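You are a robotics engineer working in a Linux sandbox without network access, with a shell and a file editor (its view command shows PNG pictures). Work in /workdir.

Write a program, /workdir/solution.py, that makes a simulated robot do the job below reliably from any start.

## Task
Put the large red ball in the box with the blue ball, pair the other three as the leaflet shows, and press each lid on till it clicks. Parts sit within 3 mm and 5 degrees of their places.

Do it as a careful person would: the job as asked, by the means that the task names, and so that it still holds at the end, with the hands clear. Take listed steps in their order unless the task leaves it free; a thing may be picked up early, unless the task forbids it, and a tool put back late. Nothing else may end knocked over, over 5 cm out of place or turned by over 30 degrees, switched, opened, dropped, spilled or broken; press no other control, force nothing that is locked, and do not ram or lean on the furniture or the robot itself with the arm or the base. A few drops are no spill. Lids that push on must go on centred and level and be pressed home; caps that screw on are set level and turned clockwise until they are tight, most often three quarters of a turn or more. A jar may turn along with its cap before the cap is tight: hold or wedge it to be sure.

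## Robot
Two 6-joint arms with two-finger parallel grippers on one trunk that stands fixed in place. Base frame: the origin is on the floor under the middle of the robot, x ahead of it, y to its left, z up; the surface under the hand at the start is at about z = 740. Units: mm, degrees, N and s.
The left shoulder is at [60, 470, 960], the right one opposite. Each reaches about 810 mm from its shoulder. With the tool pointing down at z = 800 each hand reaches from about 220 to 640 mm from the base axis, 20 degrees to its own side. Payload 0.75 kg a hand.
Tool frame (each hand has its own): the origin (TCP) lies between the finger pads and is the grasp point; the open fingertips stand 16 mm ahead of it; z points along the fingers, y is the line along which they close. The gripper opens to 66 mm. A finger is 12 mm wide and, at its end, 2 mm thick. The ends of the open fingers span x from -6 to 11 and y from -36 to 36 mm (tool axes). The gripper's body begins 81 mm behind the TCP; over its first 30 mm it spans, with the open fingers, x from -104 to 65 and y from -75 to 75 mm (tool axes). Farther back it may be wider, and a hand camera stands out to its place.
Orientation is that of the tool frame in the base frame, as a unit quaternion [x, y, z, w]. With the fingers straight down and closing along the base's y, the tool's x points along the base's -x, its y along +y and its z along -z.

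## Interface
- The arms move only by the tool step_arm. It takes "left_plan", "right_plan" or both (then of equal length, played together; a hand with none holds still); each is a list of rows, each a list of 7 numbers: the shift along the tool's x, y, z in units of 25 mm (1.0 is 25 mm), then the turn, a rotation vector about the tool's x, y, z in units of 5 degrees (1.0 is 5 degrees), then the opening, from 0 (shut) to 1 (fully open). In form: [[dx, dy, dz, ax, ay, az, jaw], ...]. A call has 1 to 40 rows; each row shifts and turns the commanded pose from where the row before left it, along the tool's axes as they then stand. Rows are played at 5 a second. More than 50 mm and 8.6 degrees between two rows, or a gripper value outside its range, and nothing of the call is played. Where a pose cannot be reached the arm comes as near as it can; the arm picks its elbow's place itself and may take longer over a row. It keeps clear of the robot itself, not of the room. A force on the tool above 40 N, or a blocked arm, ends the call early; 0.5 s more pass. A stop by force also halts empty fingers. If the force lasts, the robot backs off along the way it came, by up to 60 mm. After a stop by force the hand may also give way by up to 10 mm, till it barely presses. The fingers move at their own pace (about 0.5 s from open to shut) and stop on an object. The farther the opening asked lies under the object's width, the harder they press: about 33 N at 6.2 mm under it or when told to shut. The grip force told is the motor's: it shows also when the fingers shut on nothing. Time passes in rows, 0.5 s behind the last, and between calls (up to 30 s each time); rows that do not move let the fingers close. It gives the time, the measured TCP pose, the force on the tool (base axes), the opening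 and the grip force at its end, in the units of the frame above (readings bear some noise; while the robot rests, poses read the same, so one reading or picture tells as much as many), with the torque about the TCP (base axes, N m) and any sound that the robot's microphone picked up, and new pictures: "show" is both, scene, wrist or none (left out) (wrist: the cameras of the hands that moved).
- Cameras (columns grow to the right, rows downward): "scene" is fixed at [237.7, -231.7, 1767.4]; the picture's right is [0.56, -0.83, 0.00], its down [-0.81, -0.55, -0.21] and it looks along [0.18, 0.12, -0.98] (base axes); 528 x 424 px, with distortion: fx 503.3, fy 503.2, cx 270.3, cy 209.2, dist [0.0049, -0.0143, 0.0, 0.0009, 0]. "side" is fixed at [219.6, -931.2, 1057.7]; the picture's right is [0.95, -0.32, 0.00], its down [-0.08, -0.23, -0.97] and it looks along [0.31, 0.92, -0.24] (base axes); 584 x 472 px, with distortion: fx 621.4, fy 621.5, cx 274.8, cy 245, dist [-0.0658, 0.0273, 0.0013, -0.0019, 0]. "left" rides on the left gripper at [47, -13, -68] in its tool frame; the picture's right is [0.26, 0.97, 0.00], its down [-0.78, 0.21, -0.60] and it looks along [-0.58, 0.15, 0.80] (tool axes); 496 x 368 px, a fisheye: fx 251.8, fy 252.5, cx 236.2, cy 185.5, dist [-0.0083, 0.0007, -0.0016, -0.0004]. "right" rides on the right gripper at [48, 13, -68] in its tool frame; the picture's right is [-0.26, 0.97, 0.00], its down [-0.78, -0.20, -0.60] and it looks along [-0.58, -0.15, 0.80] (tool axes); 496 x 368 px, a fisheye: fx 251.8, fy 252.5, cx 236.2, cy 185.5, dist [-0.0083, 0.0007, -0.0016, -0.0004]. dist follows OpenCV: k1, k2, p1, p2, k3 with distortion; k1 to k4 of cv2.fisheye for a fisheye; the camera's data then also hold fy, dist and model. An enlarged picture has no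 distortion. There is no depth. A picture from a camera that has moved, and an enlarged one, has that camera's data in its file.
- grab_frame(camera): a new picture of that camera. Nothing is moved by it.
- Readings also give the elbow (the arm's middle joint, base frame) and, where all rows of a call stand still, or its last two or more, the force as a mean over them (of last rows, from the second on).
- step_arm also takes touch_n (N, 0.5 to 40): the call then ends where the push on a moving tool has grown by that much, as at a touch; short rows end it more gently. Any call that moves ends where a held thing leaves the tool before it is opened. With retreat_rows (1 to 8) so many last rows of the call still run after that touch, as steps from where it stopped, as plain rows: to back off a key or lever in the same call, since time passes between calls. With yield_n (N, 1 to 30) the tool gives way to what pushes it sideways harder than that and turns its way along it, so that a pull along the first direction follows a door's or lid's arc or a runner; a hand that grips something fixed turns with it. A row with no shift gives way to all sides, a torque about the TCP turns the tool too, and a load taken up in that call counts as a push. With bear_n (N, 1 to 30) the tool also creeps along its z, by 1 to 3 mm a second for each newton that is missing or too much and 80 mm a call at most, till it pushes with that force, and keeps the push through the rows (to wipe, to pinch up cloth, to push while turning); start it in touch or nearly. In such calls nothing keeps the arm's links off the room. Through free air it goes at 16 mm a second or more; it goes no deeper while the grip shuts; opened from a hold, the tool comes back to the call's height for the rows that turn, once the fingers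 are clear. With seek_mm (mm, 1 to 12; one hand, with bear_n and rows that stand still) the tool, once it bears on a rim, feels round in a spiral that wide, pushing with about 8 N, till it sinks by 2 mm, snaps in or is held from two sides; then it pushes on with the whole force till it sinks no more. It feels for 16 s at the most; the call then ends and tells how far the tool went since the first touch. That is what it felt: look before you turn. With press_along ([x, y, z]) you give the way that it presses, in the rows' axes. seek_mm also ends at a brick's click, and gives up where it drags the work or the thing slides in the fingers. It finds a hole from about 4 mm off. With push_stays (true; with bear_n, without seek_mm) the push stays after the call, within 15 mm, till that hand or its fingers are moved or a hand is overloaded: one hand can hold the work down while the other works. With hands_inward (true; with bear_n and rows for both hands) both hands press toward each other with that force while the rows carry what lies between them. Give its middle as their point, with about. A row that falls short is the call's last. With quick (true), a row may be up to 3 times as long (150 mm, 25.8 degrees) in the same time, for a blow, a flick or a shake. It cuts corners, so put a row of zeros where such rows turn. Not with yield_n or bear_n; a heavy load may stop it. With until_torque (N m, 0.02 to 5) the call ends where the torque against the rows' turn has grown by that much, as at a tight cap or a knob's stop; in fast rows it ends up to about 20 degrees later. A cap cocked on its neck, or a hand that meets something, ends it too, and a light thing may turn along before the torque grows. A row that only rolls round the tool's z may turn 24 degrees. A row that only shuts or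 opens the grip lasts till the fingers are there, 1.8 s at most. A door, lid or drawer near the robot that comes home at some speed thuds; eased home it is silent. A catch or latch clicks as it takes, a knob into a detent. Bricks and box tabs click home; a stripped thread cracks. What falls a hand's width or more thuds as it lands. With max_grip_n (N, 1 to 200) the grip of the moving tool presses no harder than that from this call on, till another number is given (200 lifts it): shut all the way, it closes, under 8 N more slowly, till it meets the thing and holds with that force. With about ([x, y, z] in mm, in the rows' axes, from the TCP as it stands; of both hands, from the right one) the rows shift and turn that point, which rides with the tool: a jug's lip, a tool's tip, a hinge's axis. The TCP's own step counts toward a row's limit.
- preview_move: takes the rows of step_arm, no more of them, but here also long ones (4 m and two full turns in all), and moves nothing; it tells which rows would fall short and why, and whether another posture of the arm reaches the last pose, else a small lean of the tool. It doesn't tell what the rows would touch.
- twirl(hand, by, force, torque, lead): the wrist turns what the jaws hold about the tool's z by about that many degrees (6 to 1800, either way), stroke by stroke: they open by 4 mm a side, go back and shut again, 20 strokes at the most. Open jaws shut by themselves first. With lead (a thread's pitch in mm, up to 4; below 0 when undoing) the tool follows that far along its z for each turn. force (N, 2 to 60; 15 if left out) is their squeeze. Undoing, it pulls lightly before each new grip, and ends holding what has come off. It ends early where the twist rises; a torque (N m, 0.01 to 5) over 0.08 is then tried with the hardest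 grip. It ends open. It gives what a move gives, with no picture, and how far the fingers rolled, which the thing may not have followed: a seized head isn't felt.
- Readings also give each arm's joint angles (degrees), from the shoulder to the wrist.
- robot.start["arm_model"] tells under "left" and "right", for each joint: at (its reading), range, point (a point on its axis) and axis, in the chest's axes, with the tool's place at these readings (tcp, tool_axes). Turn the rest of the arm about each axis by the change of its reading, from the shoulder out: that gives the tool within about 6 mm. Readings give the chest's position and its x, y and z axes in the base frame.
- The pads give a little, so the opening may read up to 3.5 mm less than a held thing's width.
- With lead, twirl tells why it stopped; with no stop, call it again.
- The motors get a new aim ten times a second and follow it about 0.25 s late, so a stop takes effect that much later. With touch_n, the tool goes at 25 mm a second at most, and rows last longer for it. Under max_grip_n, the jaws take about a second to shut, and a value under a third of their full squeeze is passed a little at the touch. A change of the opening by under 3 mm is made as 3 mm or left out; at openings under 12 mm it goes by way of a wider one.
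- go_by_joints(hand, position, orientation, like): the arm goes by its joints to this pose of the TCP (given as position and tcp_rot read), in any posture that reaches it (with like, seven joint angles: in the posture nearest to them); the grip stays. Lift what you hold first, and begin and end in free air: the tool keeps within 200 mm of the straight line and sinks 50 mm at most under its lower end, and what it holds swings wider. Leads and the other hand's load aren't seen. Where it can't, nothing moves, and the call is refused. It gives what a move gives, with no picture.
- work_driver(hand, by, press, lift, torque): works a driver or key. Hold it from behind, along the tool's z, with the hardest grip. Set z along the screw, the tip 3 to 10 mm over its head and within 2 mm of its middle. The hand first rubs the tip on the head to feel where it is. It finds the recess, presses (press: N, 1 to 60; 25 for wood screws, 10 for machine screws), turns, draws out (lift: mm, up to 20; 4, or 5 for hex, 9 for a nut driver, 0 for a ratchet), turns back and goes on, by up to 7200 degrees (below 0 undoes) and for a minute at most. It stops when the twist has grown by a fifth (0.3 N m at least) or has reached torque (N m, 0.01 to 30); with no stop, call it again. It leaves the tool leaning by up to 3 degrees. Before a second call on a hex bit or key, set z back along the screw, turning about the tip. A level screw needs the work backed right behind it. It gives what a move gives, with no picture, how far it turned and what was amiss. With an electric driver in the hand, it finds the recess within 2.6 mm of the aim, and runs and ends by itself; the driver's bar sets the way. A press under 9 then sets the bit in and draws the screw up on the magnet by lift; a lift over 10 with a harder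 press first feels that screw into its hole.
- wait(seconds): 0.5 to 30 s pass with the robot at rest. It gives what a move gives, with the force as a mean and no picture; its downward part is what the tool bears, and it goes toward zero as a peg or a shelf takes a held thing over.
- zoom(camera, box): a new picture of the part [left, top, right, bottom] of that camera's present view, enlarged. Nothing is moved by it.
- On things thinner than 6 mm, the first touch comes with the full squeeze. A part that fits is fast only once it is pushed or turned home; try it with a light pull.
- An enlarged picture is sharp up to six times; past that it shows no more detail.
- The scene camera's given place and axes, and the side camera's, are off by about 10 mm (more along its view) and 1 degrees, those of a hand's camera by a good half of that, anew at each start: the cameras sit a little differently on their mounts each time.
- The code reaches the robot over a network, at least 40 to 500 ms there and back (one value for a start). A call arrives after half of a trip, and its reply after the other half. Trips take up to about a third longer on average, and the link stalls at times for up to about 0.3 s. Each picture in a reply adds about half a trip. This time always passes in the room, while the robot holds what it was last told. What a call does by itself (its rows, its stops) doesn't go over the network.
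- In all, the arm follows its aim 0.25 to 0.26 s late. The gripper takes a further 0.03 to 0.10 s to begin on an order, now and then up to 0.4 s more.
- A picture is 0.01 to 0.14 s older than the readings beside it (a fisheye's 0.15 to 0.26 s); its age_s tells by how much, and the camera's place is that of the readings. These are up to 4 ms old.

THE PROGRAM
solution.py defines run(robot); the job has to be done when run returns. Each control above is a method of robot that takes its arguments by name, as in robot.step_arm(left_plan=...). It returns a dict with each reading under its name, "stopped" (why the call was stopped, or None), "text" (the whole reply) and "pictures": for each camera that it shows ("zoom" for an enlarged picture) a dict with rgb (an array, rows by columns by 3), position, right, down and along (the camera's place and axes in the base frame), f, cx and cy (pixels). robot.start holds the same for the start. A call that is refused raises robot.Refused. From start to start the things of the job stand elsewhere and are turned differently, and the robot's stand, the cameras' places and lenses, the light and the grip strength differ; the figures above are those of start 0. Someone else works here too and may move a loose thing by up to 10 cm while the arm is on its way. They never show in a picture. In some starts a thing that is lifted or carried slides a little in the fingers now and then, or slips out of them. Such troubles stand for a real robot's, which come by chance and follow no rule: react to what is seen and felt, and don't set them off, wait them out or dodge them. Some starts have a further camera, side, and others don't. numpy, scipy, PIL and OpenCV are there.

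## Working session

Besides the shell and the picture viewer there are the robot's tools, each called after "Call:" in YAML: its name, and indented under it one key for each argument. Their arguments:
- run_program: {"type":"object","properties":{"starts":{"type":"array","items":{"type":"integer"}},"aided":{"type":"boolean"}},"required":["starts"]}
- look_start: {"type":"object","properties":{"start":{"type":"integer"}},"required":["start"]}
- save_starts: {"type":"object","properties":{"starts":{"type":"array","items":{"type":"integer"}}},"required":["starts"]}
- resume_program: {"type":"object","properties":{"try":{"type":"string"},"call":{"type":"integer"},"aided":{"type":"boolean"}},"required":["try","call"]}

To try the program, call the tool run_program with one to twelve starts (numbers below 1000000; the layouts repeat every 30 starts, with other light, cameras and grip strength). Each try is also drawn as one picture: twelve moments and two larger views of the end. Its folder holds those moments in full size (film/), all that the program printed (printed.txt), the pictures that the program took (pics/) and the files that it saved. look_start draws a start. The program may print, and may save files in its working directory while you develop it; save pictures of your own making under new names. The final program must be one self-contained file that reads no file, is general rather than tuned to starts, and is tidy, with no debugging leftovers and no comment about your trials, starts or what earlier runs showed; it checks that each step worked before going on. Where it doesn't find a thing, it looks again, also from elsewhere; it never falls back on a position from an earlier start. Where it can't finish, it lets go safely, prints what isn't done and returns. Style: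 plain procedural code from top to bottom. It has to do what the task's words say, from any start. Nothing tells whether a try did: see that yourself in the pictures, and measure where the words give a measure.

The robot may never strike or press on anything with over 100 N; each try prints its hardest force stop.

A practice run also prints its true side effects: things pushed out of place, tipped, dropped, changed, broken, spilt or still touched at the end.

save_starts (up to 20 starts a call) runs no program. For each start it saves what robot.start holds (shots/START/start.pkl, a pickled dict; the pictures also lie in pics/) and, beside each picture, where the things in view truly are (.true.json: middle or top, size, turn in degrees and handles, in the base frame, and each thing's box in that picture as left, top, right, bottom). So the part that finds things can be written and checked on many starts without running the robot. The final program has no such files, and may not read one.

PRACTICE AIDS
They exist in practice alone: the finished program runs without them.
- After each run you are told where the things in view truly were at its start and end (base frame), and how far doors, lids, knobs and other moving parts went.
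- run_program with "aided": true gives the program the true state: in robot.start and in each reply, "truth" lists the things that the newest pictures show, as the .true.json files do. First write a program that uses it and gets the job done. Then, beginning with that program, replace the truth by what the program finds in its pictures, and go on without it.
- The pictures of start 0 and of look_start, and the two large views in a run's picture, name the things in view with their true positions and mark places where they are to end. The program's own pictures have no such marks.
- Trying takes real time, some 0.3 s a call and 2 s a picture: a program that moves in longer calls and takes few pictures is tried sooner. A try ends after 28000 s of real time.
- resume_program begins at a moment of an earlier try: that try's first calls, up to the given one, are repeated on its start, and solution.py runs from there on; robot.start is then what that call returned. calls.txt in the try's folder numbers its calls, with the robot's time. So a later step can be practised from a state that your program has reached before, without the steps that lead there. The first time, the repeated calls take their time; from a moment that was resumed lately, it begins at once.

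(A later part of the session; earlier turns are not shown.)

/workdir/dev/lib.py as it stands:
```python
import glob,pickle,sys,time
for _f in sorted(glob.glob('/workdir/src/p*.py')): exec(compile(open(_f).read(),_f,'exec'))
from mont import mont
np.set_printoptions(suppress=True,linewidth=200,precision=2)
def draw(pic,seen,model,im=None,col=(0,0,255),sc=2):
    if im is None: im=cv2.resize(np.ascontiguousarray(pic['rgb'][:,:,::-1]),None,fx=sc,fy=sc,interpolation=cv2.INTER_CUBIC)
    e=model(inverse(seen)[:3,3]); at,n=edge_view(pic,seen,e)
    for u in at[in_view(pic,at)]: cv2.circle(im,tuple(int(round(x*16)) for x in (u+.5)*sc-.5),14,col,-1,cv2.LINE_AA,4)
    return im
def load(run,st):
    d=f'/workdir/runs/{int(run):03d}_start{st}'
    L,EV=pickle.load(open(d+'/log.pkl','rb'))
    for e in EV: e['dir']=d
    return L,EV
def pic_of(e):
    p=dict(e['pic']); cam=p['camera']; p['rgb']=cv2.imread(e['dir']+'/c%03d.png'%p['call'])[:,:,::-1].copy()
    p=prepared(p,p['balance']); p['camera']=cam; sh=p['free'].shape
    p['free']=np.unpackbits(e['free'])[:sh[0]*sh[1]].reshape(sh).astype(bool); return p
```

```bash
cd /workdir && cat src/p6*
```

```text
# ---------------------------------------------------------------- searching

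def views(job):
    """Pictures of the work area: first the scene camera's and then, while more are asked for, the hands'."""
    clear_view(job)
    job["overview"] = scene_picture(job)
    yield job["overview"]
    for arm in job["arms"].values():
        side = SIDE[arm["hand"]]
        choose_arm(job, arm)
        set_fingers(job, arm, OPEN)
        for ahead, aside, spin in ((-150, 310, 0), (-90, 190, -170), (30, 190, -170), (30, 310, -170)):
            place = np.array([job["rack"][0, 3] + ahead, side * aside, TABLE + 180])
            travel(job, arm, pose(place, hand_axes(0.4 * unit(place - arm["shoulder"])[:2], spin * side)), 30)
            picture = hand_picture(job, arm)
            sight_rack(job, arm, picture)
            yield picture


def resting_place(job, picture, ball):
    """Where, on its line of sight, a ball lies: in a box, on a lid, on a platform or on the table."""
    floors = [(job["rack"] @ pose([0, y, 0]), (30, 17, SEAT_Z - BALL)) for y in BOX_Y]
    floors += [(lid, LID * [1, 1, 2]) for lid in job["lids"]] + platforms(job)
    pixel = pixels_of(picture, ball)
    for frame, size in floors:
        place = on_level(picture, pixel, TABLE + size[2] + BALL)
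        if (np.abs(apply(inverse(frame), place)[:2]) < size[:2]).all():
            return place
    return on_level(picture, pixel, TABLE + BALL)


def seek_ball(job, colour):
    """A ball's place, or None. The places of the other loose things are brought up to date too."""
    seat = seat_of(job, colour)
    for picture in views(job):
        view = ball_view(picture)
        if picture["name"] == "scene":
            job["lids"] = find_lids(picture, job["rack"], job["leaflet"], job["covered"])
            job["balls"] = {other: place for other in LOOSE if other != colour
                            for place in ball_candidates(view, other, job["rack"], job["leaflet"])[:1]}
        places = [seat] if in_view(picture, pixels_of(picture, seat)) else []
        if colour in LOOSE:
            places += ball_candidates(view, colour, job["rack"], job["leaflet"])
        best = (0.0, None)
        for place in places:
            close = enlarged(job, picture, corners(pose(place), 30, 30))
            best = max(best, fit_ball(close, colour, place, 8, 2), key=first)
            if best[0] > 0.55:
                break
        if best[0] > 0.3:
            job["balls"][colour] = resting_place(job, picture, best[1])
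            return job["balls"][colour]
    return None


def seek_lids(job):
    """Finds the lids that are not pressed on yet."""
    job["lids"] = []
    for picture in views(job):
        for lid in find_lids(picture, job["rack"], job["leaflet"], job["covered"]):
            if all(length(lid[:2, 3] - other[:2, 3]) > 40 for other in job["lids"]):
                job["lids"].append(lid)
            if len(job["lids"]) + len(job["covered"]) == len(BOX_Y):
                return


# ---------------------------------------------------------------- handling

def grip(job, arm, width):
    """Shuts the fingers on a thing of this width, and lifts it."""
    arm["taken_at"] = tips_now(arm)
    set_fingers(job, arm, 0)
    check_grip(arm, width)
    move(job, arm, [raised(arm["taken_at"], 25)], 5)
    check_grip(arm, width)


def check_grip(arm, width):
    if not width - 5 < arm["width"] < width + 2.5:
        raise RuntimeError(f"{arm['hand']} hand: the fingers are {arm['width']:.0f} mm apart, not {width:.0f}")


def let_go(job, arm, opening):
    """Opens the fingers just enough, and lifts the hand away."""
    set_fingers(job, arm, opening)
    move(job, arm, [raised(tips_now(arm), 25)], 4)


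def set_down(job, arm, tips):
    travel(job, arm, raised(tips, 12), 20)
    settle(job, arm, raised(tips, 5), 3)
    touch_down(job, arm, tips)
    let_go(job, arm, arm["width"] + 9)


def poise(job, place, height):
    """Brings the shut fingers of the better arm over a place; gives that arm, its pose on the place and its picture."""
    plans = [(*fingertip_pose(job, arm, place), arm) for arm in job["arms"].values()]
    _, top, arm = min(plans, key=lambda plan: plan[0] + length(tips_now(plan[2])[:3, 3] - place) / 300)
    choose_arm(job, arm)
    arm["opening"] = LID_OPENING
    travel(job, arm, raised(top, 20), 25)
    picture = hand_picture(job, arm)
    sight_rack(job, arm, picture)
    set_fingers(job, arm, 0)
    settle(job, arm, raised(top, height), height / 6)
    return arm, top, picture


def free_hand(job, arm):
    """After trouble: lifts a hand clear, and puts what it still holds back where it was taken."""
    holding = arm["opening"] == 0 and arm["width"] > 8
    if holding and length(gap(tips_now(arm), arm["taken_at"])) < 6:
        let_go(job, arm, arm["width"] + 9)
        holding = False
    if arm["lost"]:
        play(job, arm, [raised(arm["aim"], height) for height in range(0, 45, 5)])
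        take_up_aim(job, arm)
    if holding and arm["width"] > 8:
        set_down(job, arm, arm["taken_at"])


def recover(job):
    """Frees both hands. Each has a second go, as a thing may slip out on its way back."""
    for arm in job["arms"].values():
        try:
            free_hand(job, arm)
        except RuntimeError:
            free_hand(job, arm)


def attempt(job, step, *arguments):
    """Carries out a step and tells whether it went well; after trouble the hands are made ready for another go."""
    try:
        step(job, *arguments)
        return True
    except (RuntimeError, job["robot"].Refused) as trouble:
        print(f"Trying again: {trouble}")
        for arm in job["arms"].values():
            arm["failed"].append(tips_now(arm))
        recover(job)
        return False


# ---------------------------------------------------------------- the balls

def sight_ball(job, arm, colour, near, reach, depth, lowest):
    """A lying ball's middle as the hand's camera shows it, but not under the lowest height."""
    picture = hand_picture(job, arm)
    plainness, ball = fit_ball(picture, colour, near, reach, depth)
    if plainness < 0.12:
        raise RuntimeError(f"the {colour} ball is not where it was")
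    return on_level(picture, pixels_of(picture, ball), max(ball[2], lowest))


def sight_held_ball(job, arm, colour):
    """A held ball's middle in the fingertips' frame. A fit that is not midway between the fingers is a false one."""
    picture = rack_picture(job, arm)
    tips, usual = picture["camera"] @ inverse(arm["mount"]), np.array([0, 0, -BALL_DEPTH])
    for reach in (6, 3):
        plainness, seen = fit_ball(picture, colour, apply(tips, usual), reach, 1.5)
        held = apply(inverse(tips), seen)
        if plainness > 0.08 and abs(held[1]) < 1.5:
            return held * [1, 0, 1]
    return usual


def pick_ball(job, arm, colour, grasp):
    choose_arm(job, arm)
    set_fingers(job, arm, 50)
    travel(job, arm, raised(grasp, 35), 30)
    ball = job["balls"].pop(colour)
    around, lowest = pose(-ball) @ grasp, ball[2] - 2
    ball = sight_ball(job, arm, colour, ball, 10, 3, lowest)
    set_fingers(job, arm, BALL_OPENING)
    move(job, arm, [raised(pose(ball) @ around, 20), pose(ball) @ around], 4)
    for _ in range(4):
        ball = sight_ball(job, arm, colour, ball, 5, 1.5, lowest)
        miss = apply(inverse(tips_now(arm)), ball) - inverse(around)[:3, 3]
        if (np.abs(miss) < [1.3, 2, 1.5]).all():
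            break
        settle(job, arm, pose(ball) @ around, 1)
    grip(job, arm, 2 * BALL)


def put_ball(job, arm, colour, release):
    """Lets the held ball go when the hand's camera shows it over its seat."""
    travel(job, arm, raised(release, 12), 20)
    for looks in range(4):
        check_grip(arm, 2 * BALL)
        held = sight_held_ball(job, arm, colour)
        release[:2, 3] += (seat_of(job, colour) - apply(release, held))[:2]
        if looks and length(gap(tips_now(arm), release)[:2]) < 1.1:
            break
        settle(job, arm, release, 0.7)
    let_go(job, arm, 2 * BALL + 3)


def roll_ball(job, colour):
    """Rolls a ball within its box to its seat, under the shut fingertips, which go twice as far as the ball."""
    ball = job["balls"][colour]
    way = seat_of(job, colour) - ball
    arm, top, _ = poise(job, ball + BALL * UP - way / 2, 6)
    for depth in (2.5, 3.5, 4.5):
        touch_down(job, arm, raised(top, -depth))
        if gap(tips_now(arm), top)[2] < 1.5:
            break
    touch_down(job, arm, pose(2 * way) @ raised(top, -2.5))
    move(job, arm, [raised(tips_now(arm), 25)], 3)


def carry_ball(job, colour):
    """Takes a ball to its box, or, if no arm reaches both well, to a place where the other arm can take it over."""
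    arms, ball = list(job["arms"].values()), job["balls"][colour]
    grasps = [ball_grasp(job, arm, ball, ball) for arm in arms]
    releases = [ball_release(job, arm, colour) for arm in arms]
    plans = [(grasps[i][0] + releases[i][0], i, None) for i in (0, 1)]
    if min(plans, key=first)[0] > DETOUR + min(grasps, key=first)[0] + min(releases, key=first)[0]:
        for spot in find_spots(job["overview"], job["rack"], BALL + 2, BALL + 16, (0,))[:12]:
            holds = [ball_grasp(job, arm, spot[:3, 3] + BALL * UP, ball) for arm in arms]
            plans += [(grasps[i][0] + holds[0][0] + DETOUR + holds[1][0] + releases[1 - i][0], i, holds[i][1])
                      for i in (0, 1)]
    cost, i, handover = min(plans, key=first)
    if cost > 4 * AT_LIMIT:
        raise RuntimeError(f"the {colour} ball is out of reach")
    pick_ball(job, arms[i], colour, grasps[i][1])
    if handover is None:
        put_ball(job, arms[i], colour, releases[i][1])
    else:
        set_down(job, arms[i], handover)


def seat_ball(job, colour):
    """Works on a ball till it is seen in its seat or its tries are used up."""
    while True:
        ball = seek_ball(job, colour)
        miss = np.inf if ball is None else length(ball - seat_of(job, colour))
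        job["in_place"][colour] = miss < 3
        if ball is None or miss < 1.6 or job["tried"].count(colour) >= 10:
            return
        job["tried"].append(colour)
        attempt(job, roll_ball if miss < 10 else carry_ball, colour)


def ready_boxes(job):
    """The open boxes that have got their second ball; any ball in them that is off its seat is put right first."""
    for colour, box in job["box_of"].items():
        if box not in job["covered"]:
            seat_ball(job, colour)
    return {job["box_of"][colour] for colour in LOOSE if job["in_place"][colour]}


def check_under_lid(job, picture, box):
    """Looks through a lid that lies on its box; unless it has clicked, it comes off again if a ball has rolled."""
    for colour in [colour for colour in job["box_of"] if job["box_of"][colour] == box]:
        seat = seat_of(job, colour)
        plainness, ball = fit_ball(picture, None, seat, 7, 0.5)
        if plainness > 0.55:
            miss = length(on_level(picture, pixels_of(picture, ball), seat[2]) - seat)
            job["in_place"][colour] = miss < 3
            if miss > 2.7 and not job["clicks"] and job["tried"].count(colour) < 7:
                job["tried"].append(colour)
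                raise RuntimeError(f"the {colour} ball has rolled off its seat")


# ---------------------------------------------------------------- the lids

def sight_lid(job, picture, near, spread):
    lid, share = fit_lid(picture, job["rack"], near, spread)
    if share < 0.35:
        raise RuntimeError("a lid is not where it was")
    return lid


def sight_held_lid(job, arm, picture, held, spread):
    """The fingertips' frame in the frame of the lid that they hold."""
    tips = picture["camera"] @ inverse(arm["mount"])
    return inverse(sight_lid(job, picture, tips @ inverse(held), spread)) @ tips


def pick_lid(job, arm, lid, grasp):
    """Picks a lid up, and gives the fingertips' frame in the lid's."""
    choose_arm(job, arm)
    set_fingers(job, arm, OPEN)
    travel(job, arm, raised(grasp, 40), 30)
    job["lids"] = [other for other in job["lids"] if other is not lid]
    held = inverse(lid) @ grasp
    uneven = np.array([0, 0, 5, 5, 5, 0]) * over_rack(job["rack"], lid[:3, 3], 20)
    lid = sight_lid(job, hand_picture(job, arm), lid, uneven + (4, 4, 2, 0.5, 0.5, 3))
    set_fingers(job, arm, LID_OPENING)
    move(job, arm, [raised(lid @ held, 20), lid @ held], 4)
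    settle(job, arm, sight_lid(job, hand_picture(job, arm), lid, uneven / 4 + (2, 2, 1, 0.3, 0.3, 2)) @ held, 2)
    grip(job, arm, 2 * LID[1])
    return sight_held_lid(job, arm, hand_picture(job, arm), held, (2, 1, 3, 2.5, 3, 2))


def put_lid(job, arm, held, goal):
    """Lets the held lid go, centred and level, just over a box's rim. Steered on the neck, it would rock the box."""
    home = goal @ inverse(held)
    travel(job, arm, raised(goal, 24), 20)
    job["clicks"] = 0
    for looks in range(5):
        check_grip(arm, 2 * LID[1])
        held = sight_held_lid(job, arm, rack_picture(job, arm), held, (2, 0.3, 4, 0.5, 3, 0.5))
        goal = home @ held
        miss = gap(tips_now(arm), goal)
        if looks and (length(miss[:2]) < 0.7 or miss[2] < LID_CAUGHT):
            break
        settle(job, arm, raised(goal, LID_LEAVE), 0.5, goal[2, 3] + LID_CAUGHT)
    let_go(job, arm, LID_OPENING)


def press_lid(job, box):
    """Feels whether a lid sits on its box, and presses on its middle, harder and harder till it has clicked."""
    job["pressed"].append(box)
    arm, top, picture = poise(job, apply(home_of(job, box), LID[2] * UP), 12)
    check_under_lid(job, picture, box)
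    touch_down(job, arm, raised(top, 1))
    touching = arm["joints"]
    for force in (4, 9, 14, 19, 23, 27):
        push_down(job, arm, touching, force)
        if force == 4:
            touching = arm["joints"]
        if abs(gap(tips_now(arm), top)[2] - 0.5) > 3.5:
            break
        if job["clicks"] and force > 15:
            job["covered"].add(box)
            job["clicks"] = 0
            break
    push_down(job, arm, arm["joints"], 0)
    move(job, arm, [raised(top, 30)], 4)
    if box not in job["covered"]:
        raise RuntimeError("a lid did not click")


def lid_stops(job, lid, to_home):
    """Places where a lid can be gripped anew, each with the cost of the rest of its way to the box."""
    spots = find_spots(job["overview"], job["rack"], LID[0] + 6, LID[1] + 8, range(0, 180, 15), lid)[:150]
    spots = [raised(spot, LID[2]) for spot in spots]
    if not spots:
        return []
    holds = np.array([lid_holds(job, spot, lid[:3, 3])[0] for spot in spots])
    rest = DETOUR + (holds + to_home).min(1)
    rest = DETOUR + (holds + np.minimum(to_home, (holds + rest[:, None]).min(0))).min(1)
    return list(zip(rest, spots))


def lid_goal(job, arm, lid, held, places):
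    """The cost, the pose and the place that suit a held lid best."""
    blocks, points = obstacles(job, lid[:3, 3]), hand_points(LID_OPENING)
    plans = [(*lid_hold(arm, blocks, points, place, held), rest, place) for rest, place in places]
    return min(((cost + rest, tips, place) for cost, tips, rest, place in plans), key=first, default=[np.inf])


def carry_lid(job, lids, boxes):
    """Takes one of these lids to one of these boxes, or first to a place on the table where it is gripped anew.

    That is needed where no grip suits both ends, and for a lid from the rack, under which the balls may have rolled.
    """
    picks = [lid_holds(job, lid, lid[:3, 3]) for lid in lids]
    homes = [lid_holds(job, home_of(job, box), lids[0][:3, 3])[0] for box in boxes]
    costs = np.array([[min((pick + home).min() - pick.min() - home.min(), 2 * DETOUR) for home in homes]
                      for pick, _ in picks])
    i, j = min(zip(*linear_sum_assignment(costs)), key=lambda ij: costs[ij] - 3 * min(picks[ij[0]][0].min(), 5))
    lid, box, home, direct = lids[i], boxes[j], home_of(job, boxes[j]), picks[i][0] + homes[j]
    places, plans = [], []
    if not over_rack(job["rack"], lid[:3, 3], 0):
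        places, plans = [(0, home)], [(direct.min(), *picks[i][1][direct.argmin()])]
    if not plans or direct.min() > homes[j].min() + DETOUR:
        places += lid_stops(job, lid, homes[j])
        grasps = [(*lid_grasp(job, arm, lid), arm) for arm in job["arms"].values()]
        grasps += [(cost, tips, arm) for cost, (arm, tips) in zip(*picks[i]) if cost < AT_LIMIT]
        plans += [(cost + lid_goal(job, arm, lid, inverse(lid) @ tips, places)[0], arm, tips)
                  for cost, tips, arm in grasps]
    cost, arm, grasp = min(plans, key=first)
    if cost > 5 * AT_LIMIT:
        raise RuntimeError("a lid is out of reach")
    held = pick_lid(job, arm, lid, grasp)
    _, goal, place = lid_goal(job, arm, lid, held, places)
    if place is home:
        put_lid(job, arm, held, goal)
        press_lid(job, box)
    else:
        set_down(job, arm, goal)


def close_boxes(job):
    """Works on the lids till each box that holds its pair has clicked shut."""
    ready, disturbed = ready_boxes(job), False
    for _ in range(36):
        boxes = sorted(ready - job["covered"])
        if not boxes:
            return
        seek_lids(job)
        on_rack = [lid for lid in job["lids"] if over_rack(job["rack"], lid[:3, 3], 0)]
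        sitting = [box for box in boxes for lid in on_rack
                   if length(gap(lid, home_of(job, box))[:2]) < 4 and job["pressed"].count(box) < 2]
        if sitting:
            attempt(job, press_lid, sitting[0])
        elif on_rack:
            attempt(job, carry_lid, on_rack[:1], boxes)
            job["pressed"], disturbed = [], True
        elif disturbed:
            ready, disturbed = ready_boxes(job), False
        elif job["lids"]:
            disturbed = not attempt(job, carry_lid, job["lids"], boxes)
        else:
            return


# ---------------------------------------------------------------- the job

def seek_rack(job, picture):
    """The rack's frame as the scene camera has it.

    If it isn't found at once, a hand's camera looks for a boxed ball, and the scene camera looks closer there.
    """
    rack = find_rack(picture)
    for arm in job["arms"].values():
        if rack is None:
            place = np.array([420, 60 * SIDE[arm["hand"]], TABLE + 190])
            choose_arm(job, arm)
            move(job, arm, [pose(place, hand_axes(0.3 * unit(place - arm["shoulder"])[:2], 0))], 30)
            raw = raw_hand_picture(job, arm)
            view = ball_view(prepared(raw, colour_balance(raw)))
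            ball = view["places"][peaks(ball_scores(view, PAIRS[0][1], BALL), 1, 1)[0]]
            clear_view(job)
            rack = find_rack(enlarged(job, picture, corners(pose(ball), 110, 250)))
    if rack is None:
        raise RuntimeError("the rack is not in view")
    return rack


def set_up(job):
    """Finds the rack, which all places are counted from, and calibrates the cameras and arms on it."""
    for arm in job["arms"].values():
        take_up_aim(job, arm)
    clear_view(job)
    raw = job["robot"].grab_frame(camera="scene")["pictures"]["scene"]
    job["balance"] = colour_balance(raw)
    picture = dict(prepared(raw, job["balance"]), name="scene")
    rack = seek_rack(job, picture)
    close = enlarged(job, picture, corners(rack, 75, 170))
    seen = fit_model(close, inverse(close["camera"]) @ rack, rack_edges, (0, 0, 20), (2, 2, 12, 0.7, 0.7, 0.5),
                     0.5)["seen"]
    job["rack"] = pose([*rack[:2, 3], TABLE], about_z(heading(rack)))
    job["scene"] = picture["camera"] = close["camera"] = job["rack"] @ inverse(seen)
    job["leaflet"], job["board"] = find_leaflet(picture, job["rack"]), find_board(picture)
    job["box_of"] = find_boxes(close, job["rack"])
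    for arm in job["arms"].values():
        choose_arm(job, arm)
        calibrate(job, arm)


def run(robot):
    job = dict(robot=robot, arms={hand: new_arm(robot.start, hand) for hand in HANDS}, clicks=0, balls={}, lids=[],
               box_of={}, in_place={}, tried=[], pressed=[], covered=set())
    try:
        set_up(job)
        for colour in LOOSE:
            seat_ball(job, colour)
        close_boxes(job)
    except (RuntimeError, robot.Refused) as trouble:
        print(f"Giving up: {trouble}")
    try:
        recover(job)
        clear_view(job)
    except (RuntimeError, robot.Refused) as trouble:
        print(f"The hands could not be drawn back: {trouble}")
    for loose, boxed in PAIRS:
        if not (job["in_place"].get(loose) and job["in_place"].get(boxed)):
            print(f"Not done: the {loose} ball and the {boxed} one were not both seen in their places.")
        if job["box_of"].get(boxed) not in job["covered"]:
            print(f"Not done: no lid has clicked on the box with the {boxed} ball.")
```

```bash
cd /workdir && sed -n 70,108p runs/043_start557/notes.txt; sed -n 1,140p src/p3*
```

```text
[95] lid 0.67 [383. -250. 750.] [-2.4 -2.9 0.2 0. -0. 1.8]
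[95] lid 0.79 [338. -71. 750.] [-1.1 -1.5 0.2 0. -0. 0.2]
[95] lid 0.57 [585. -29. 749.] [-2.5 -2.6 -0. -0. -0. -3.4]
[95] lid 0.68 [615. -319. 749.] [-1.6 2.2 -0.1 -0. 0. -2.6]
[96] ball white 0.00 [476. 81. 763.] [-1.9 -1.1 -0.9]
[99] sight True 0.51 1021 [1.9 -0.1 -1.2 -0.1 -0. -0.1]
[100] ball white 0.00 [476. 81. 763.] [1.8 -1.6 2.7]
[101] ball white 0.00 [428. 102. 755.] [1.4 -0.4 0.2]
[102] ball white 0.00 [424. 125. 755.] [0.5 -4.1 3.8]
[105] sight True 0.71 1133 [-0.3 0.3 -1. -0. -0.1 0. ]
[106] ball white 0.00 [476. 81. 763.] [-1.4 2.3 0.5]
[107] ball white 0.00 [431. 100. 755.] [0.9 -0.7 0.5]
[108] ball white 0.00 [430. 24. 755.] [4.8 -2.8 2.6]
[109] ball white 0.00 [478. 76. 755.] [-1.2 0.2 -1.1]
[111] sight True 0.78 546 [-0.7 -1.2 0.5 -0. -0.2 0.2]
[112] ball white 0.00 [476. 81. 763.] [4.4 -0.1 -1.8]
[113] ball white 0.00 [436. 24. 755.] [1.2 -2.4 1.2]
[114] ball white 0.00 [432. 69. 755.] [-0.9 0.6 -0.4]
[115] ball white 0.00 [435. 100. 755.] [0.7 -0.4 0.9]
[117] sight True 0.71 232 [0. -0.3 0.3 -0.1 -0.2 0.1]
[118] ball white 0.00 [688. 65. 755.] [5.7 -1.5 4.4]
[119] ball white 0.00 [430. 126. 755.] [0.8 0.2 -0.6]
[120] ball white 0.00 [682. 49. 755.] [0.1 -4. 4.3]
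[124] sight True 0.57 1050 [1.6 -0.5 0.3 -0. -0.4 -0. ]
[125] ball white 0.38 [476. 81. 763.] [-1.1 4.3 5.7]
[126] ball white 0.00 [429. -146. 755.] [1.5 -1.5 -1.3]
[127] ball white 0.00 [479. -222. 755.] [-0.1 1.7 -0.9]
[128] ball white 0.00 [428. -101. 755.] [2.1 -0.5 0.6]
[128] SEEK white (([480., 96., 763.]), ([4.1, 15.1, 0. ]))
[128] PICK_BALL left white [480. 96. 758.] [0. 0.] q [-42. 65. 48. -1. 65. -43.]
[133] ball white 0.00 [480. 96. 763.] [-7.6 -8. 0.1]
[133] PRINT Trying again: the white ball is not where it was
[135] lid 0.68 [383. -250. 750.] [-2.3 -2.8 0.2 0. -0. 1.7]
[135] lid 0.73 [338. -71. 750.] [-1.1 -1.7 0.2 0. -0. -0. ]
[135] lid 0.58 [584. -29. 749.] [-2.6 -2.9 -0. 0. -0. -3.3]
[135] lid 0.67 [616. -320. 749.] [-2.8 1.4 -0.1 -0. 0. -2.9]
[136] ball white 0.00 [476. 81. 763.] [-2. 5.3 -0.7]
[139] sight True 0.52 1012 [1.4 0. -1.6 -0.1 -0.1 -0.1]
[140] ball white 0.00 [476. 81. 763.] [2. -0.3 1.8]


# ---------------------------------------------------------------- finding things in a picture

def flat_view(picture, frame, half_x, half_y, step):
    """The picture as it falls on the x-y plane of a frame, with the place of each cell."""
    x, y = np.mgrid[-half_x:half_x + 0.01:step, -half_y:half_y + 0.01:step]
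    places = apply(frame, np.dstack([x, y, 0 * x]))
    pixels = pixels_of(picture, places)
    return dict(rgb=sample(picture["colour"], pixels), seen=in_view(picture, pixels), places=places, step=step,
                eye=picture["camera"][:3, 3])


def table_view(picture, height, step, axes=np.eye(3)):
    """A view from above of the whole work area, in which the table has a brightness of 1, no warmth and no tinge."""
    middle = [500, 0, TABLE + height]
    view = flat_view(picture, pose(middle, axes), 340, 560, step)
    steep = unit(view["eye"] - view["places"])[..., 2] > (0.62 if picture.get("model") == "fisheye" else 0.4)
    view["seen"] &= steep & within(view, pose(middle), 341, 561)
    tan = view["rgb"][view["seen"] & (np.abs(warmth(view["rgb"]) - 0.17) < 0.06)]
    tan = tan if len(tan) > 50 else TABLE_TINT[None]
    light = np.percentile(tan.mean(1), 60)
    view["rgb"] /= light
    view["warmth"], view["tinge"] = (kind(view["rgb"]) - np.median(kind(tan / light)) for kind in (warmth, tinge))
    return view


def colour_balance(picture):
    """Gains that give the table, the commonest light colour in the work area, its tint under white light."""
    view = flat_view(prepared(picture), pose([450, 50, TABLE]), 170, 380, 5)
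    colours = view["rgb"][view["seen"]]
    colours = colours[colours.mean(1) > 0.6 * np.percentile(colours.mean(1), 85)]
    tints = colours / colours.mean(1, keepdims=True)
    alike = np.linalg.norm(tints[::40, None] - tints[None], axis=2) < 0.03
    votes = alike.sum(1) * (warmth(tints[::40]) > np.percentile(warmth(tints), 5) + 0.06)
    return TABLE_TINT / np.median(tints[alike[votes.argmax()]], axis=0)


def likeness(rgb, colour):
    """How well colours suit a ball, from 0 to 1."""
    top = rgb.max(-1)
    miss = np.linalg.norm(rgb / (top[..., None] + 1e-6) - np.float32(TINTS[colour]), axis=-1)
    if colour == "white":
        return np.clip(1.8 - miss / 0.11, 0, 1) * np.clip((top - 0.45) / 0.3, 0, 1)
    if colour == "black":
        return np.clip(1.5 - miss / 0.3, 0, 1) * np.clip((0.6 - top) / 0.15, 0, 1)
    return np.clip(1.6 - miss / 0.17, 0, 1) * np.clip(top / 0.2, 0, 1)


def within(view, frame, half_x, half_y):
    local = apply(inverse(frame), view["places"])
    return (np.abs(local[..., 0]) < half_x) & (np.abs(local[..., 1]) < half_y)


def coolness(view):
    """1 where a cell is light and greyer than the table, as paper and the lids are; 0.5 where that can't be told."""
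    known = view["seen"] & (view["rgb"].mean(2) > 0.35)
    return np.where(known, np.clip((-view["warmth"] - 0.025) / 0.045, 0, 1), 0.5)


def pattern_scores(view, layer, pattern, size, angles):
    """For each cell, the best agreement of a turned pattern(x, y) with a layer, and the angle of that."""
    cells = int(size / view["step"])
    x, y = np.mgrid[-cells:cells + 1, -cells:cells + 1] * view["step"]
    scores = []
    for angle in np.radians(angles):
        kernel = pattern(x * np.cos(angle) + y * np.sin(angle), y * np.cos(angle) - x * np.sin(angle))
        kernel = np.where(kernel > 0, kernel / kernel[kernel > 0].sum(), kernel / -kernel[kernel < 0].sum())
        scores.append(cv2.filter2D(np.float32(layer), -1, np.float32(kernel), borderType=cv2.BORDER_CONSTANT))
    return np.max(scores, 0), np.asarray(angles)[np.argmax(scores, 0)]


def peaks(score, apart, count):
    """The cells of the highest scores that lie some cells apart."""
    score, found = np.float32(score).copy(), []
    for _ in range(count):
        cell = np.unravel_index(score.argmax(), score.shape)
        found.append(cell)
        cv2.circle(score, (int(cell[1]), int(cell[0])), int(apart), -9.0, -1)
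    return found


def rack_pattern(x, y):
    across = np.abs(y % 80 - 40)
    plate = (np.abs(x + 12.5) < 62) & (np.abs(y) < 165)
    label = (np.abs(x + 58) < 13) & (across < 28)
    wall = (np.abs(x) < 37) & (across < 24) & ((np.abs(x) > 29) | (across > 16))
    return plate * (2.0 * (label | wall) - 1)


def best_along_row(picture, fit, centre, spread):
    """As the boxes repeat, a fit of the rack may be a box off; this gives the best of it and its neighbours."""
    shifted = [fit["seen"] @ pose([0, way * (BOX_Y[0] - BOX_Y[1]), 0]) for way in (0, -1, 1)]
    fits = [refine_fit(picture, seen, seen, rack_edges, np.array(centre), np.array(spread), (4, 3, 2.5, 2.5))
            for seen in shifted]
    best = max(fits, key=lambda one: one["score"])
    return best if best["score"] > 1.08 * fits[0]["score"] else fit


def find_rack(picture):
    """The rack's frame as this camera's data have it, or None. It is sought where both arms reach."""
    view = table_view(picture, 18, 3.0)
    layer = np.clip(view["rgb"].mean(2), 0.6, 1.5) * view["seen"]
    score, angle = pattern_scores(view, layer, rack_pattern, 185, np.arange(-45, 46, 3))
    centre, spread, fits = (0, 0, 20), (6, 6, 15, 0.8, 0.8, 2), []
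    for cell in peaks(score + within(view, pose([450, 0, TABLE]), 150, 200), 12, 4):
        guess = pose([*view["places"][cell][:2], TABLE], about_z(angle[cell]))
        fits.append(fit_model(picture, inverse(picture["camera"]) @ guess, rack_edges, centre, spread, 0.9))
    fit = best_along_row(picture, max(fits, key=lambda one: one["score"]), centre, spread)
    return picture["camera"] @ fit["seen"] if fit["share"] > 0.45 else None


def leaflet_pattern(x, y):
    paper = (x > 0) & (x < 25) & (np.abs(y) < LEAFLET_HALF)
    return 2.0 * paper - ((np.abs(x) < 25) & (np.abs(y) < LEAFLET_HALF + 40))


def find_leaflet(picture, rack):
    """The middle of the standing leaflet's foot, with x pointing behind it, or None."""
    view = table_view(picture, 0, 3.0)
    behind = apply(inverse(rack), view["places"])[..., 0] > 60
    score, angle = pattern_scores(view, coolness(view) * behind, leaflet_pattern, 250, np.arange(-40, 41, 1.5))
    cell = peaks(score * within(view, rack, 400, 280), 1, 1)[0]
    if score[cell] < 0.45:
        return None
    guess = inverse(picture["camera"]) @ pose(view["places"][cell], about_z(angle[cell]))
    fit = fit_model(picture, guess, lambda eye: leaflet_edges(), (0, 0, 0), (3, 10, 0.1, 0.1, 0.1, 1), 0.8)
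    return picture["camera"] @ fit["seen"]


def board_pattern(x, y):
    outside = np.maximum(np.abs(x) - BOARD[0], np.abs(y) - BOARD[1])
    return 2.0 * (outside < 0) - (outside < 10)


def find_board(picture):
    """The frame of the low wooden board that is meant for the loose balls, or None."""
    view = table_view(picture, BOARD[2], 3.0)
    layer = np.clip(view["warmth"] / 0.05 - 0.7, 0, 1) * view["seen"]
    score, angle = pattern_scores(view, layer, board_pattern, 130, np.arange(-45, 46, 3))
```

```bash
cd /workdir && cat dev/show.py; python dev/show.py 43 557 3 1 95 124 125 126 133 136
```

```text
# show.py run start cols scale calls...
import sys; sys.path.insert(0,'/workdir/dev')
exec(open('/workdir/dev/lib.py').read())
L,EV=load(sys.argv[1],sys.argv[2]); cols=int(sys.argv[3]); sc=float(sys.argv[4]); ims=[]
d=f'/workdir/runs/{int(sys.argv[1]):03d}_start{sys.argv[2]}'
for c in map(int,sys.argv[5:]):
    im=cv2.resize(cv2.imread(d+'/c%03d.png'%c),None,fx=sc,fy=sc,interpolation=cv2.INTER_CUBIC); txt=str(c)
    for e in EV:
        if e['pic'].get('call')!=c: continue
        p=pic_of(e)
        if e['kind']=='fit':
            draw(p,e['fit']['seen'],lambda eye:e['edges'].astype(float),im,(0,0,255) if 'lid' in e['by'] else (0,200,0),sc); txt+=' %s %.2f'%(e['by'][-4:],e['fit']['share'])
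        elif e['kind']=='ball':
            u=pixels_of(p,e['near'])*sc; cv2.drawMarker(im,(int(u[0]),int(u[1])),(255,0,0),cv2.MARKER_CROSS,8); txt+=' '+e['colour']+('' if e['ball'] is not None else ' NONE')
            if e['ball'] is not None: draw(p,inverse(p['camera'])@pose(e['ball']),ball_edges,im,(255,0,255),sc)
    cv2.putText(im,txt,(5,20),0,.6,(0,255,255),2); ims.append(im)
h=max(i.shape[0] for i in ims); w=max(i.shape[1] for i in ims)
out=np.zeros((h*-(-len(ims)//cols),w*cols,3),np.uint8)
for k,i in enumerate(ims): out[k//cols*h:k//cols*h+i.shape[0],k%cols*w:k%cols*w+i.shape[1]]=i
cv2.imwrite('/workdir/tmp/m.png',out)
```

View /workdir/tmp/m.png

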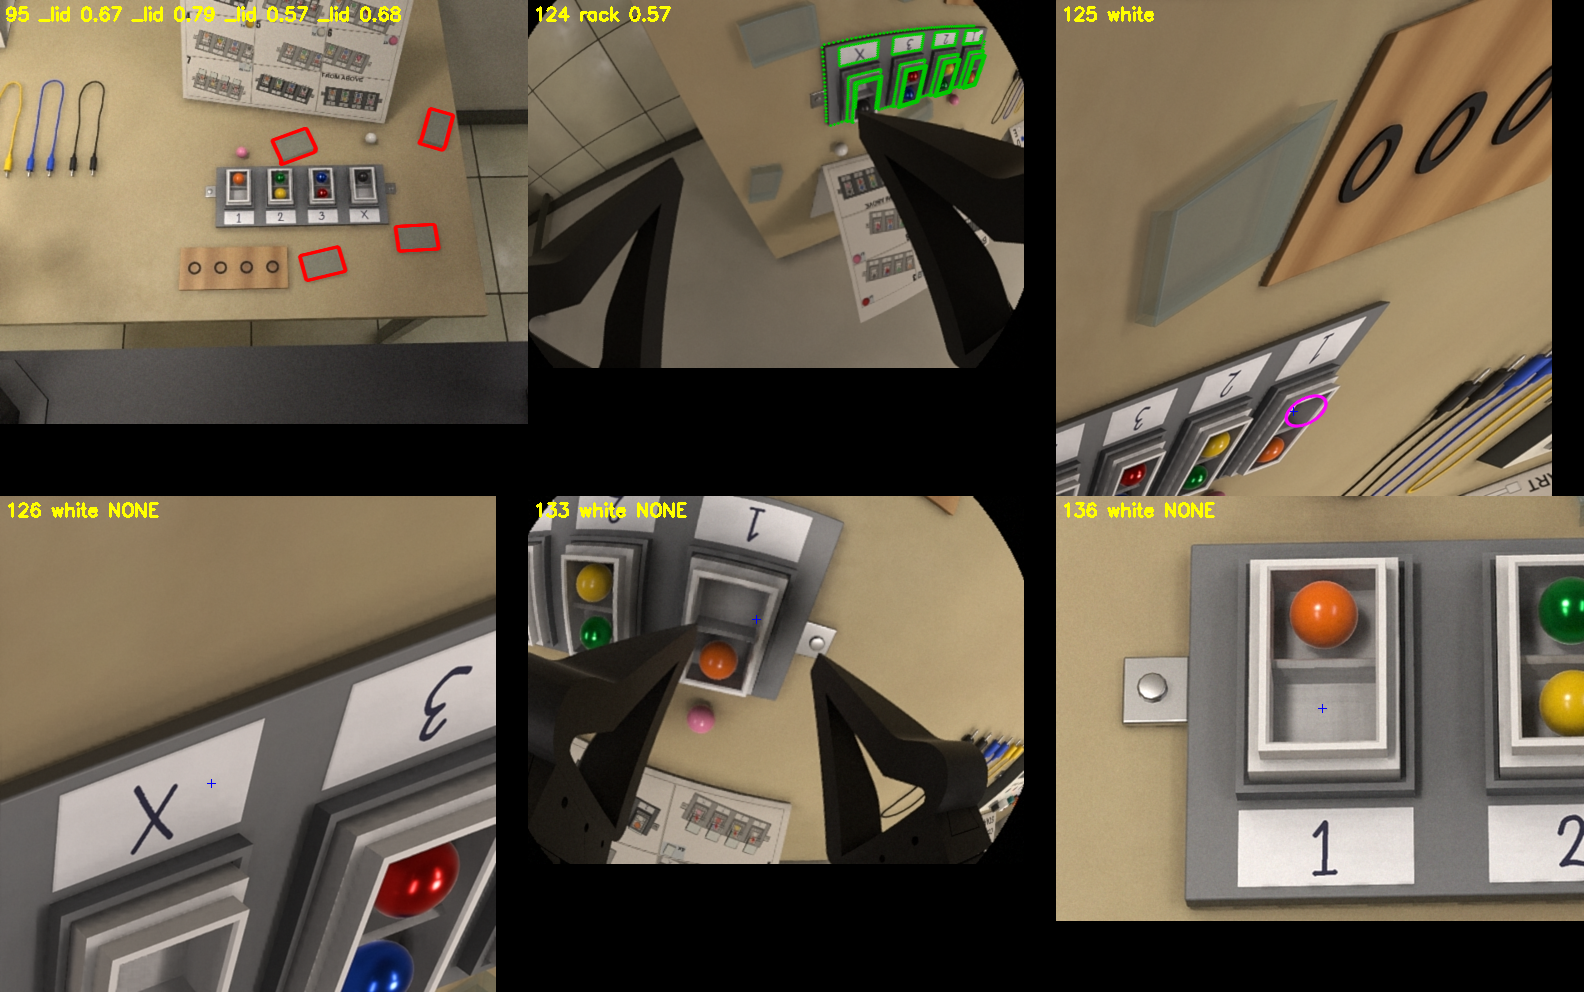

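```bash
cd /workdir && sed -n 140,280p src/p3*
```

```text
    score, angle = pattern_scores(view, layer, board_pattern, 130, np.arange(-45, 46, 3))
    cell = peaks(score, 1, 1)[0]
    return pose([*view["places"][cell][:2], TABLE], about_z(angle[cell])) if score[cell] > 0.5 else None


def on_leaflet(view, leaflet):
    """Which cells are hidden from the camera by the leaflet, which stands like a tent."""
    if leaflet is None:
        return np.zeros(view["seen"].shape, bool)
    front, back = about_y(-LEAFLET_SLOPE)[:, 2], about_y(LEAFLET_SLOPE)[:, 2]
    off_faces = pose([0, 0, -LEAFLET_DEPTH * back[0]], [front, (0, 1, 0), back]) @ inverse(leaflet)
    hidden = hidden_by_block(apply(off_faces, view["places"].reshape(-1, 3)), apply(off_faces, view["eye"]),
                             (-500, -LEAFLET_HALF - 5, -500), (4, LEAFLET_HALF + 5, 10))
    return hidden.reshape(view["seen"].shape)


def find_boxes(picture, rack):
    """For each colour, the number of the box that it belongs in, from the balls that lie there at the start."""
    patches = [flat_view(picture, rack @ pose([SEAT_X, y, SEAT_Z]), 6, 6, 1.0)["rgb"] for y in BOX_Y]
    suits = np.array([[likeness(patch, boxed).mean() for patch in patches] for _, boxed in PAIRS])
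    return {colour: int(box) for pair, box in zip(PAIRS, linear_sum_assignment(-suits)[1]) for colour in pair}


def lid_pattern(x, y):
    outside = np.maximum(np.abs(x) - LID[0], np.abs(y) - LID[1])
    return 1.0 * (outside < 0) - ((outside > 4) & (outside < 12))


def over_rack(rack, places, margin):
    local = apply(inverse(rack), places)
    return (np.abs(local[..., :2] - [PLATE_X, 0]) < PLATE[:2] + margin).all(-1)


def fit_lid(picture, rack, guess, spread):
    """A lid's frame near the guess, and the share of its outline that was found."""
    behind = on_level(picture, pixels_of(picture, corners(guess, LID[0], LID[1])), TABLE + 8)
    layer = 2 if over_rack(rack, behind, 0).any() else 1
    fit = fit_model(picture, inverse(picture["camera"]) @ guess, lambda eye: lid_edges(eye, layer), (0, 0, 0), spread,
                    0.85)
    return picture["camera"] @ fit["seen"], fit["share"] * (fit["count"] > 70)


def find_lids(picture, rack, leaflet, covered):
    """Frames of the lids that are not pressed on yet: greyer than the table, or greener than the rack."""
    view = table_view(picture, LID[2], 2.0)
    layer = np.where(over_rack(rack, view["places"], 3), np.clip(view["tinge"] / 0.02 - 0.4, 0, 1), coolness(view))
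    layer[on_leaflet(view, leaflet)] = 0
    for box in covered:
        top = on_level(picture, pixels_of(picture, apply(rack, [0, BOX_Y[box], RIM_Z])), TABLE + LID[2])
        layer[within(view, pose(top, rack[:3, :3]), LID[0] + 6, LID[1] + 6)] = 0
    score, angle = pattern_scores(view, layer, lid_pattern, 62, np.arange(-90, 90, 6))
    lids = []
    for cell in peaks(score, 22, 10):
        place, axes = view["places"][cell], about_z(angle[cell])
        if score[cell] > 0.6 and not over_rack(rack, place, 0):
            lid, share = fit_lid(picture, rack, pose(place, axes), (3, 3, 0.5, 0.1, 0.1, 4))
            lids += [lid] * int(score[cell] + 0.3 * share > 0.9)
        elif score[cell] > 0.35 and over_rack(rack, place, 0) and picture["name"] == "scene":
            place = on_level(picture, pixels_of(picture, place), TABLE + RIM_Z + 4)
            lid, share = fit_lid(picture, rack, pose(place, axes), (3, 3, 2, 1, 1, 4))
            lids += [lid] * int(score[cell] + share > 0.9)
    return lids[:len(BOX_Y) - len(covered)]


def find_spots(picture, rack, half_x, half_y, angles, lifted_lid=None):
    """Frames on the bare, even table near the rack with room for a thing of this size, the most central first."""
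    view = table_view(picture, 0, 3.0)
    light = cv2.blur(view["rgb"].mean(2), (2, 2))
    bare = view["seen"] & (np.abs(cv2.blur(view["warmth"], (2, 2))) < 0.045)
    bare &= (np.hypot(*np.gradient(light)) < 0.06) & (light > 0.6)
    if lifted_lid is not None:
        bare |= within(view, lifted_lid, LID[0] + 8, LID[1] + 8) & (view["warmth"] < 0.045)
    bare &= within(view, rack, 232, 300) & ~over_rack(rack, view["places"], 2)
    x, y = np.mgrid[-24:25, -24:25] * view["step"]
    spots = []
    for angle in angles:
        kernel = np.float32((np.abs(np.dstack([x, y, 0 * x]) @ about_z(angle))[..., :2] <= [half_x, half_y]).all(2))
        taken = cv2.filter2D(np.float32(~bare), -1, kernel)
        score = np.where(taken < 1.5, 1000 - np.linalg.norm(view["places"][..., :2] - [rack[0, 3] - 120, 0], axis=2), 0)
        spots += [(-score[cell], pose(view["places"][cell], about_z(angle)))
                  for cell in peaks(score, 8, 20) if score[cell] > 0]
    return [spot for _, spot in sorted(spots, key=first)]


def ball_scores(view, colour, radius):
    """For each cell, how much it looks like the middle of a round thing of that colour, or of any if it is None."""
    cells = int(1.7 * radius / view["step"])
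    x, y = np.mgrid[-cells:cells + 1, -cells:cells + 1] * view["step"]
    far, angle = np.hypot(x, y) / radius, np.arctan2(y, x)
    smooth = cv2.GaussianBlur(view["rgb"], (0, 0), 0.7 / view["step"])
    gx, gy = (np.gradient(smooth, view["step"], axis=axis) for axis in (0, 1))
    power = (gx * gx + gy * gy).sum(2) + 0.02 ** 2
    ring = np.exp(-((far - 1) / 0.1) ** 2)
    ring, core = ring / ring.sum(), (far < 0.8) / (far < 0.8).sum()
    rounded = sum(cv2.filter2D(np.float32(field.sum(2) / power * view["seen"]), -1, np.float32(ring * wave))
                  for field, wave in ((gx * gx - gy * gy, np.cos(2 * angle)), (2 * gx * gy, np.sin(2 * angle))))
    suits = 1 if colour is None else likeness(view["rgb"], colour)
    coloured = cv2.filter2D(np.float32(suits * view["seen"]), -1, np.float32(core))
    return np.maximum(rounded, 0) * coloured


def ball_view(picture):
    """A view of the whole work area that is shortened along a slanting line of sight, so that balls stay round."""
    sight = -UP if picture.get("model") == "fisheye" else picture["camera"][:3, 2]
    level = unit(sight * [1, 1, 0])
    return table_view(picture, BALL + 4, 1.25, np.eye(3) - (1 / sight[2] + 1) * np.outer(level, level))


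def ball_candidates(view, colour, rack, leaflet):
    """The likeliest places of a ball."""
    score = ball_scores(view, colour, BALL) * ~on_leaflet(view, leaflet)
    for tab in TAB_AT:
        score[within(view, rack @ pose(tab), 9, 9)] *= 0.5
    cells = peaks(score, BALL / view["step"], 3)
    return [view["places"][cell] for cell in cells if score[cell] > max(0.1, 0.5 * score[cells[0]])]


def fit_ball(picture, colour, near, reach, depth):
    """How plainly a ball shows, and its middle; it is sought up to reach across the line of sight, depth along it."""
    camera = picture["camera"]
    eye = camera[:3, 3]
    sight = unit(near - eye)
    across = unit(np.cross(camera[:3, 1], sight))
    axes = np.c_[across, np.cross(sight, across), sight]
    view = flat_view(picture, pose(near, axes), reach + 16, reach + 16, 0.6)
    view["rgb"] /= np.clip(np.percentile(view["rgb"].mean(2), 65), 0.5, 1)
    inside = np.linalg.norm(view["places"] - near, axis=2) <= reach
    sizes = []
    for farther in (0, -0.75, 0.75, -1.5, 1.5):
        scale = 1 + farther * depth / length(near - eye)
        score = ball_scores(view, colour, BALL / scale) * inside
        sizes.append((score.max() - 0.02 * abs(farther), scale, score))
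    _, scale, score = max(sizes, key=first)
    fits = []
    for cell in peaks(score + inside, 3, 4):
        seen = inverse(camera) @ pose(eye + scale * (view["places"][cell] - eye), axes)
        fit = refine_fit(picture, seen, seen, ball_edges, np.zeros(3), np.array([2, 2, depth, 0.01, 0.01, 0.01]),
                         (4, 3, 2, 2))
        fits.append((score[cell] * (fit["share"] + 0.1), float(score[cell]), fit))
    _, top, fit = max(fits, key=first)
    return top * (colour is None or fit["share"] > 0.3), (camera @ fit["seen"])[:3, 3]
```

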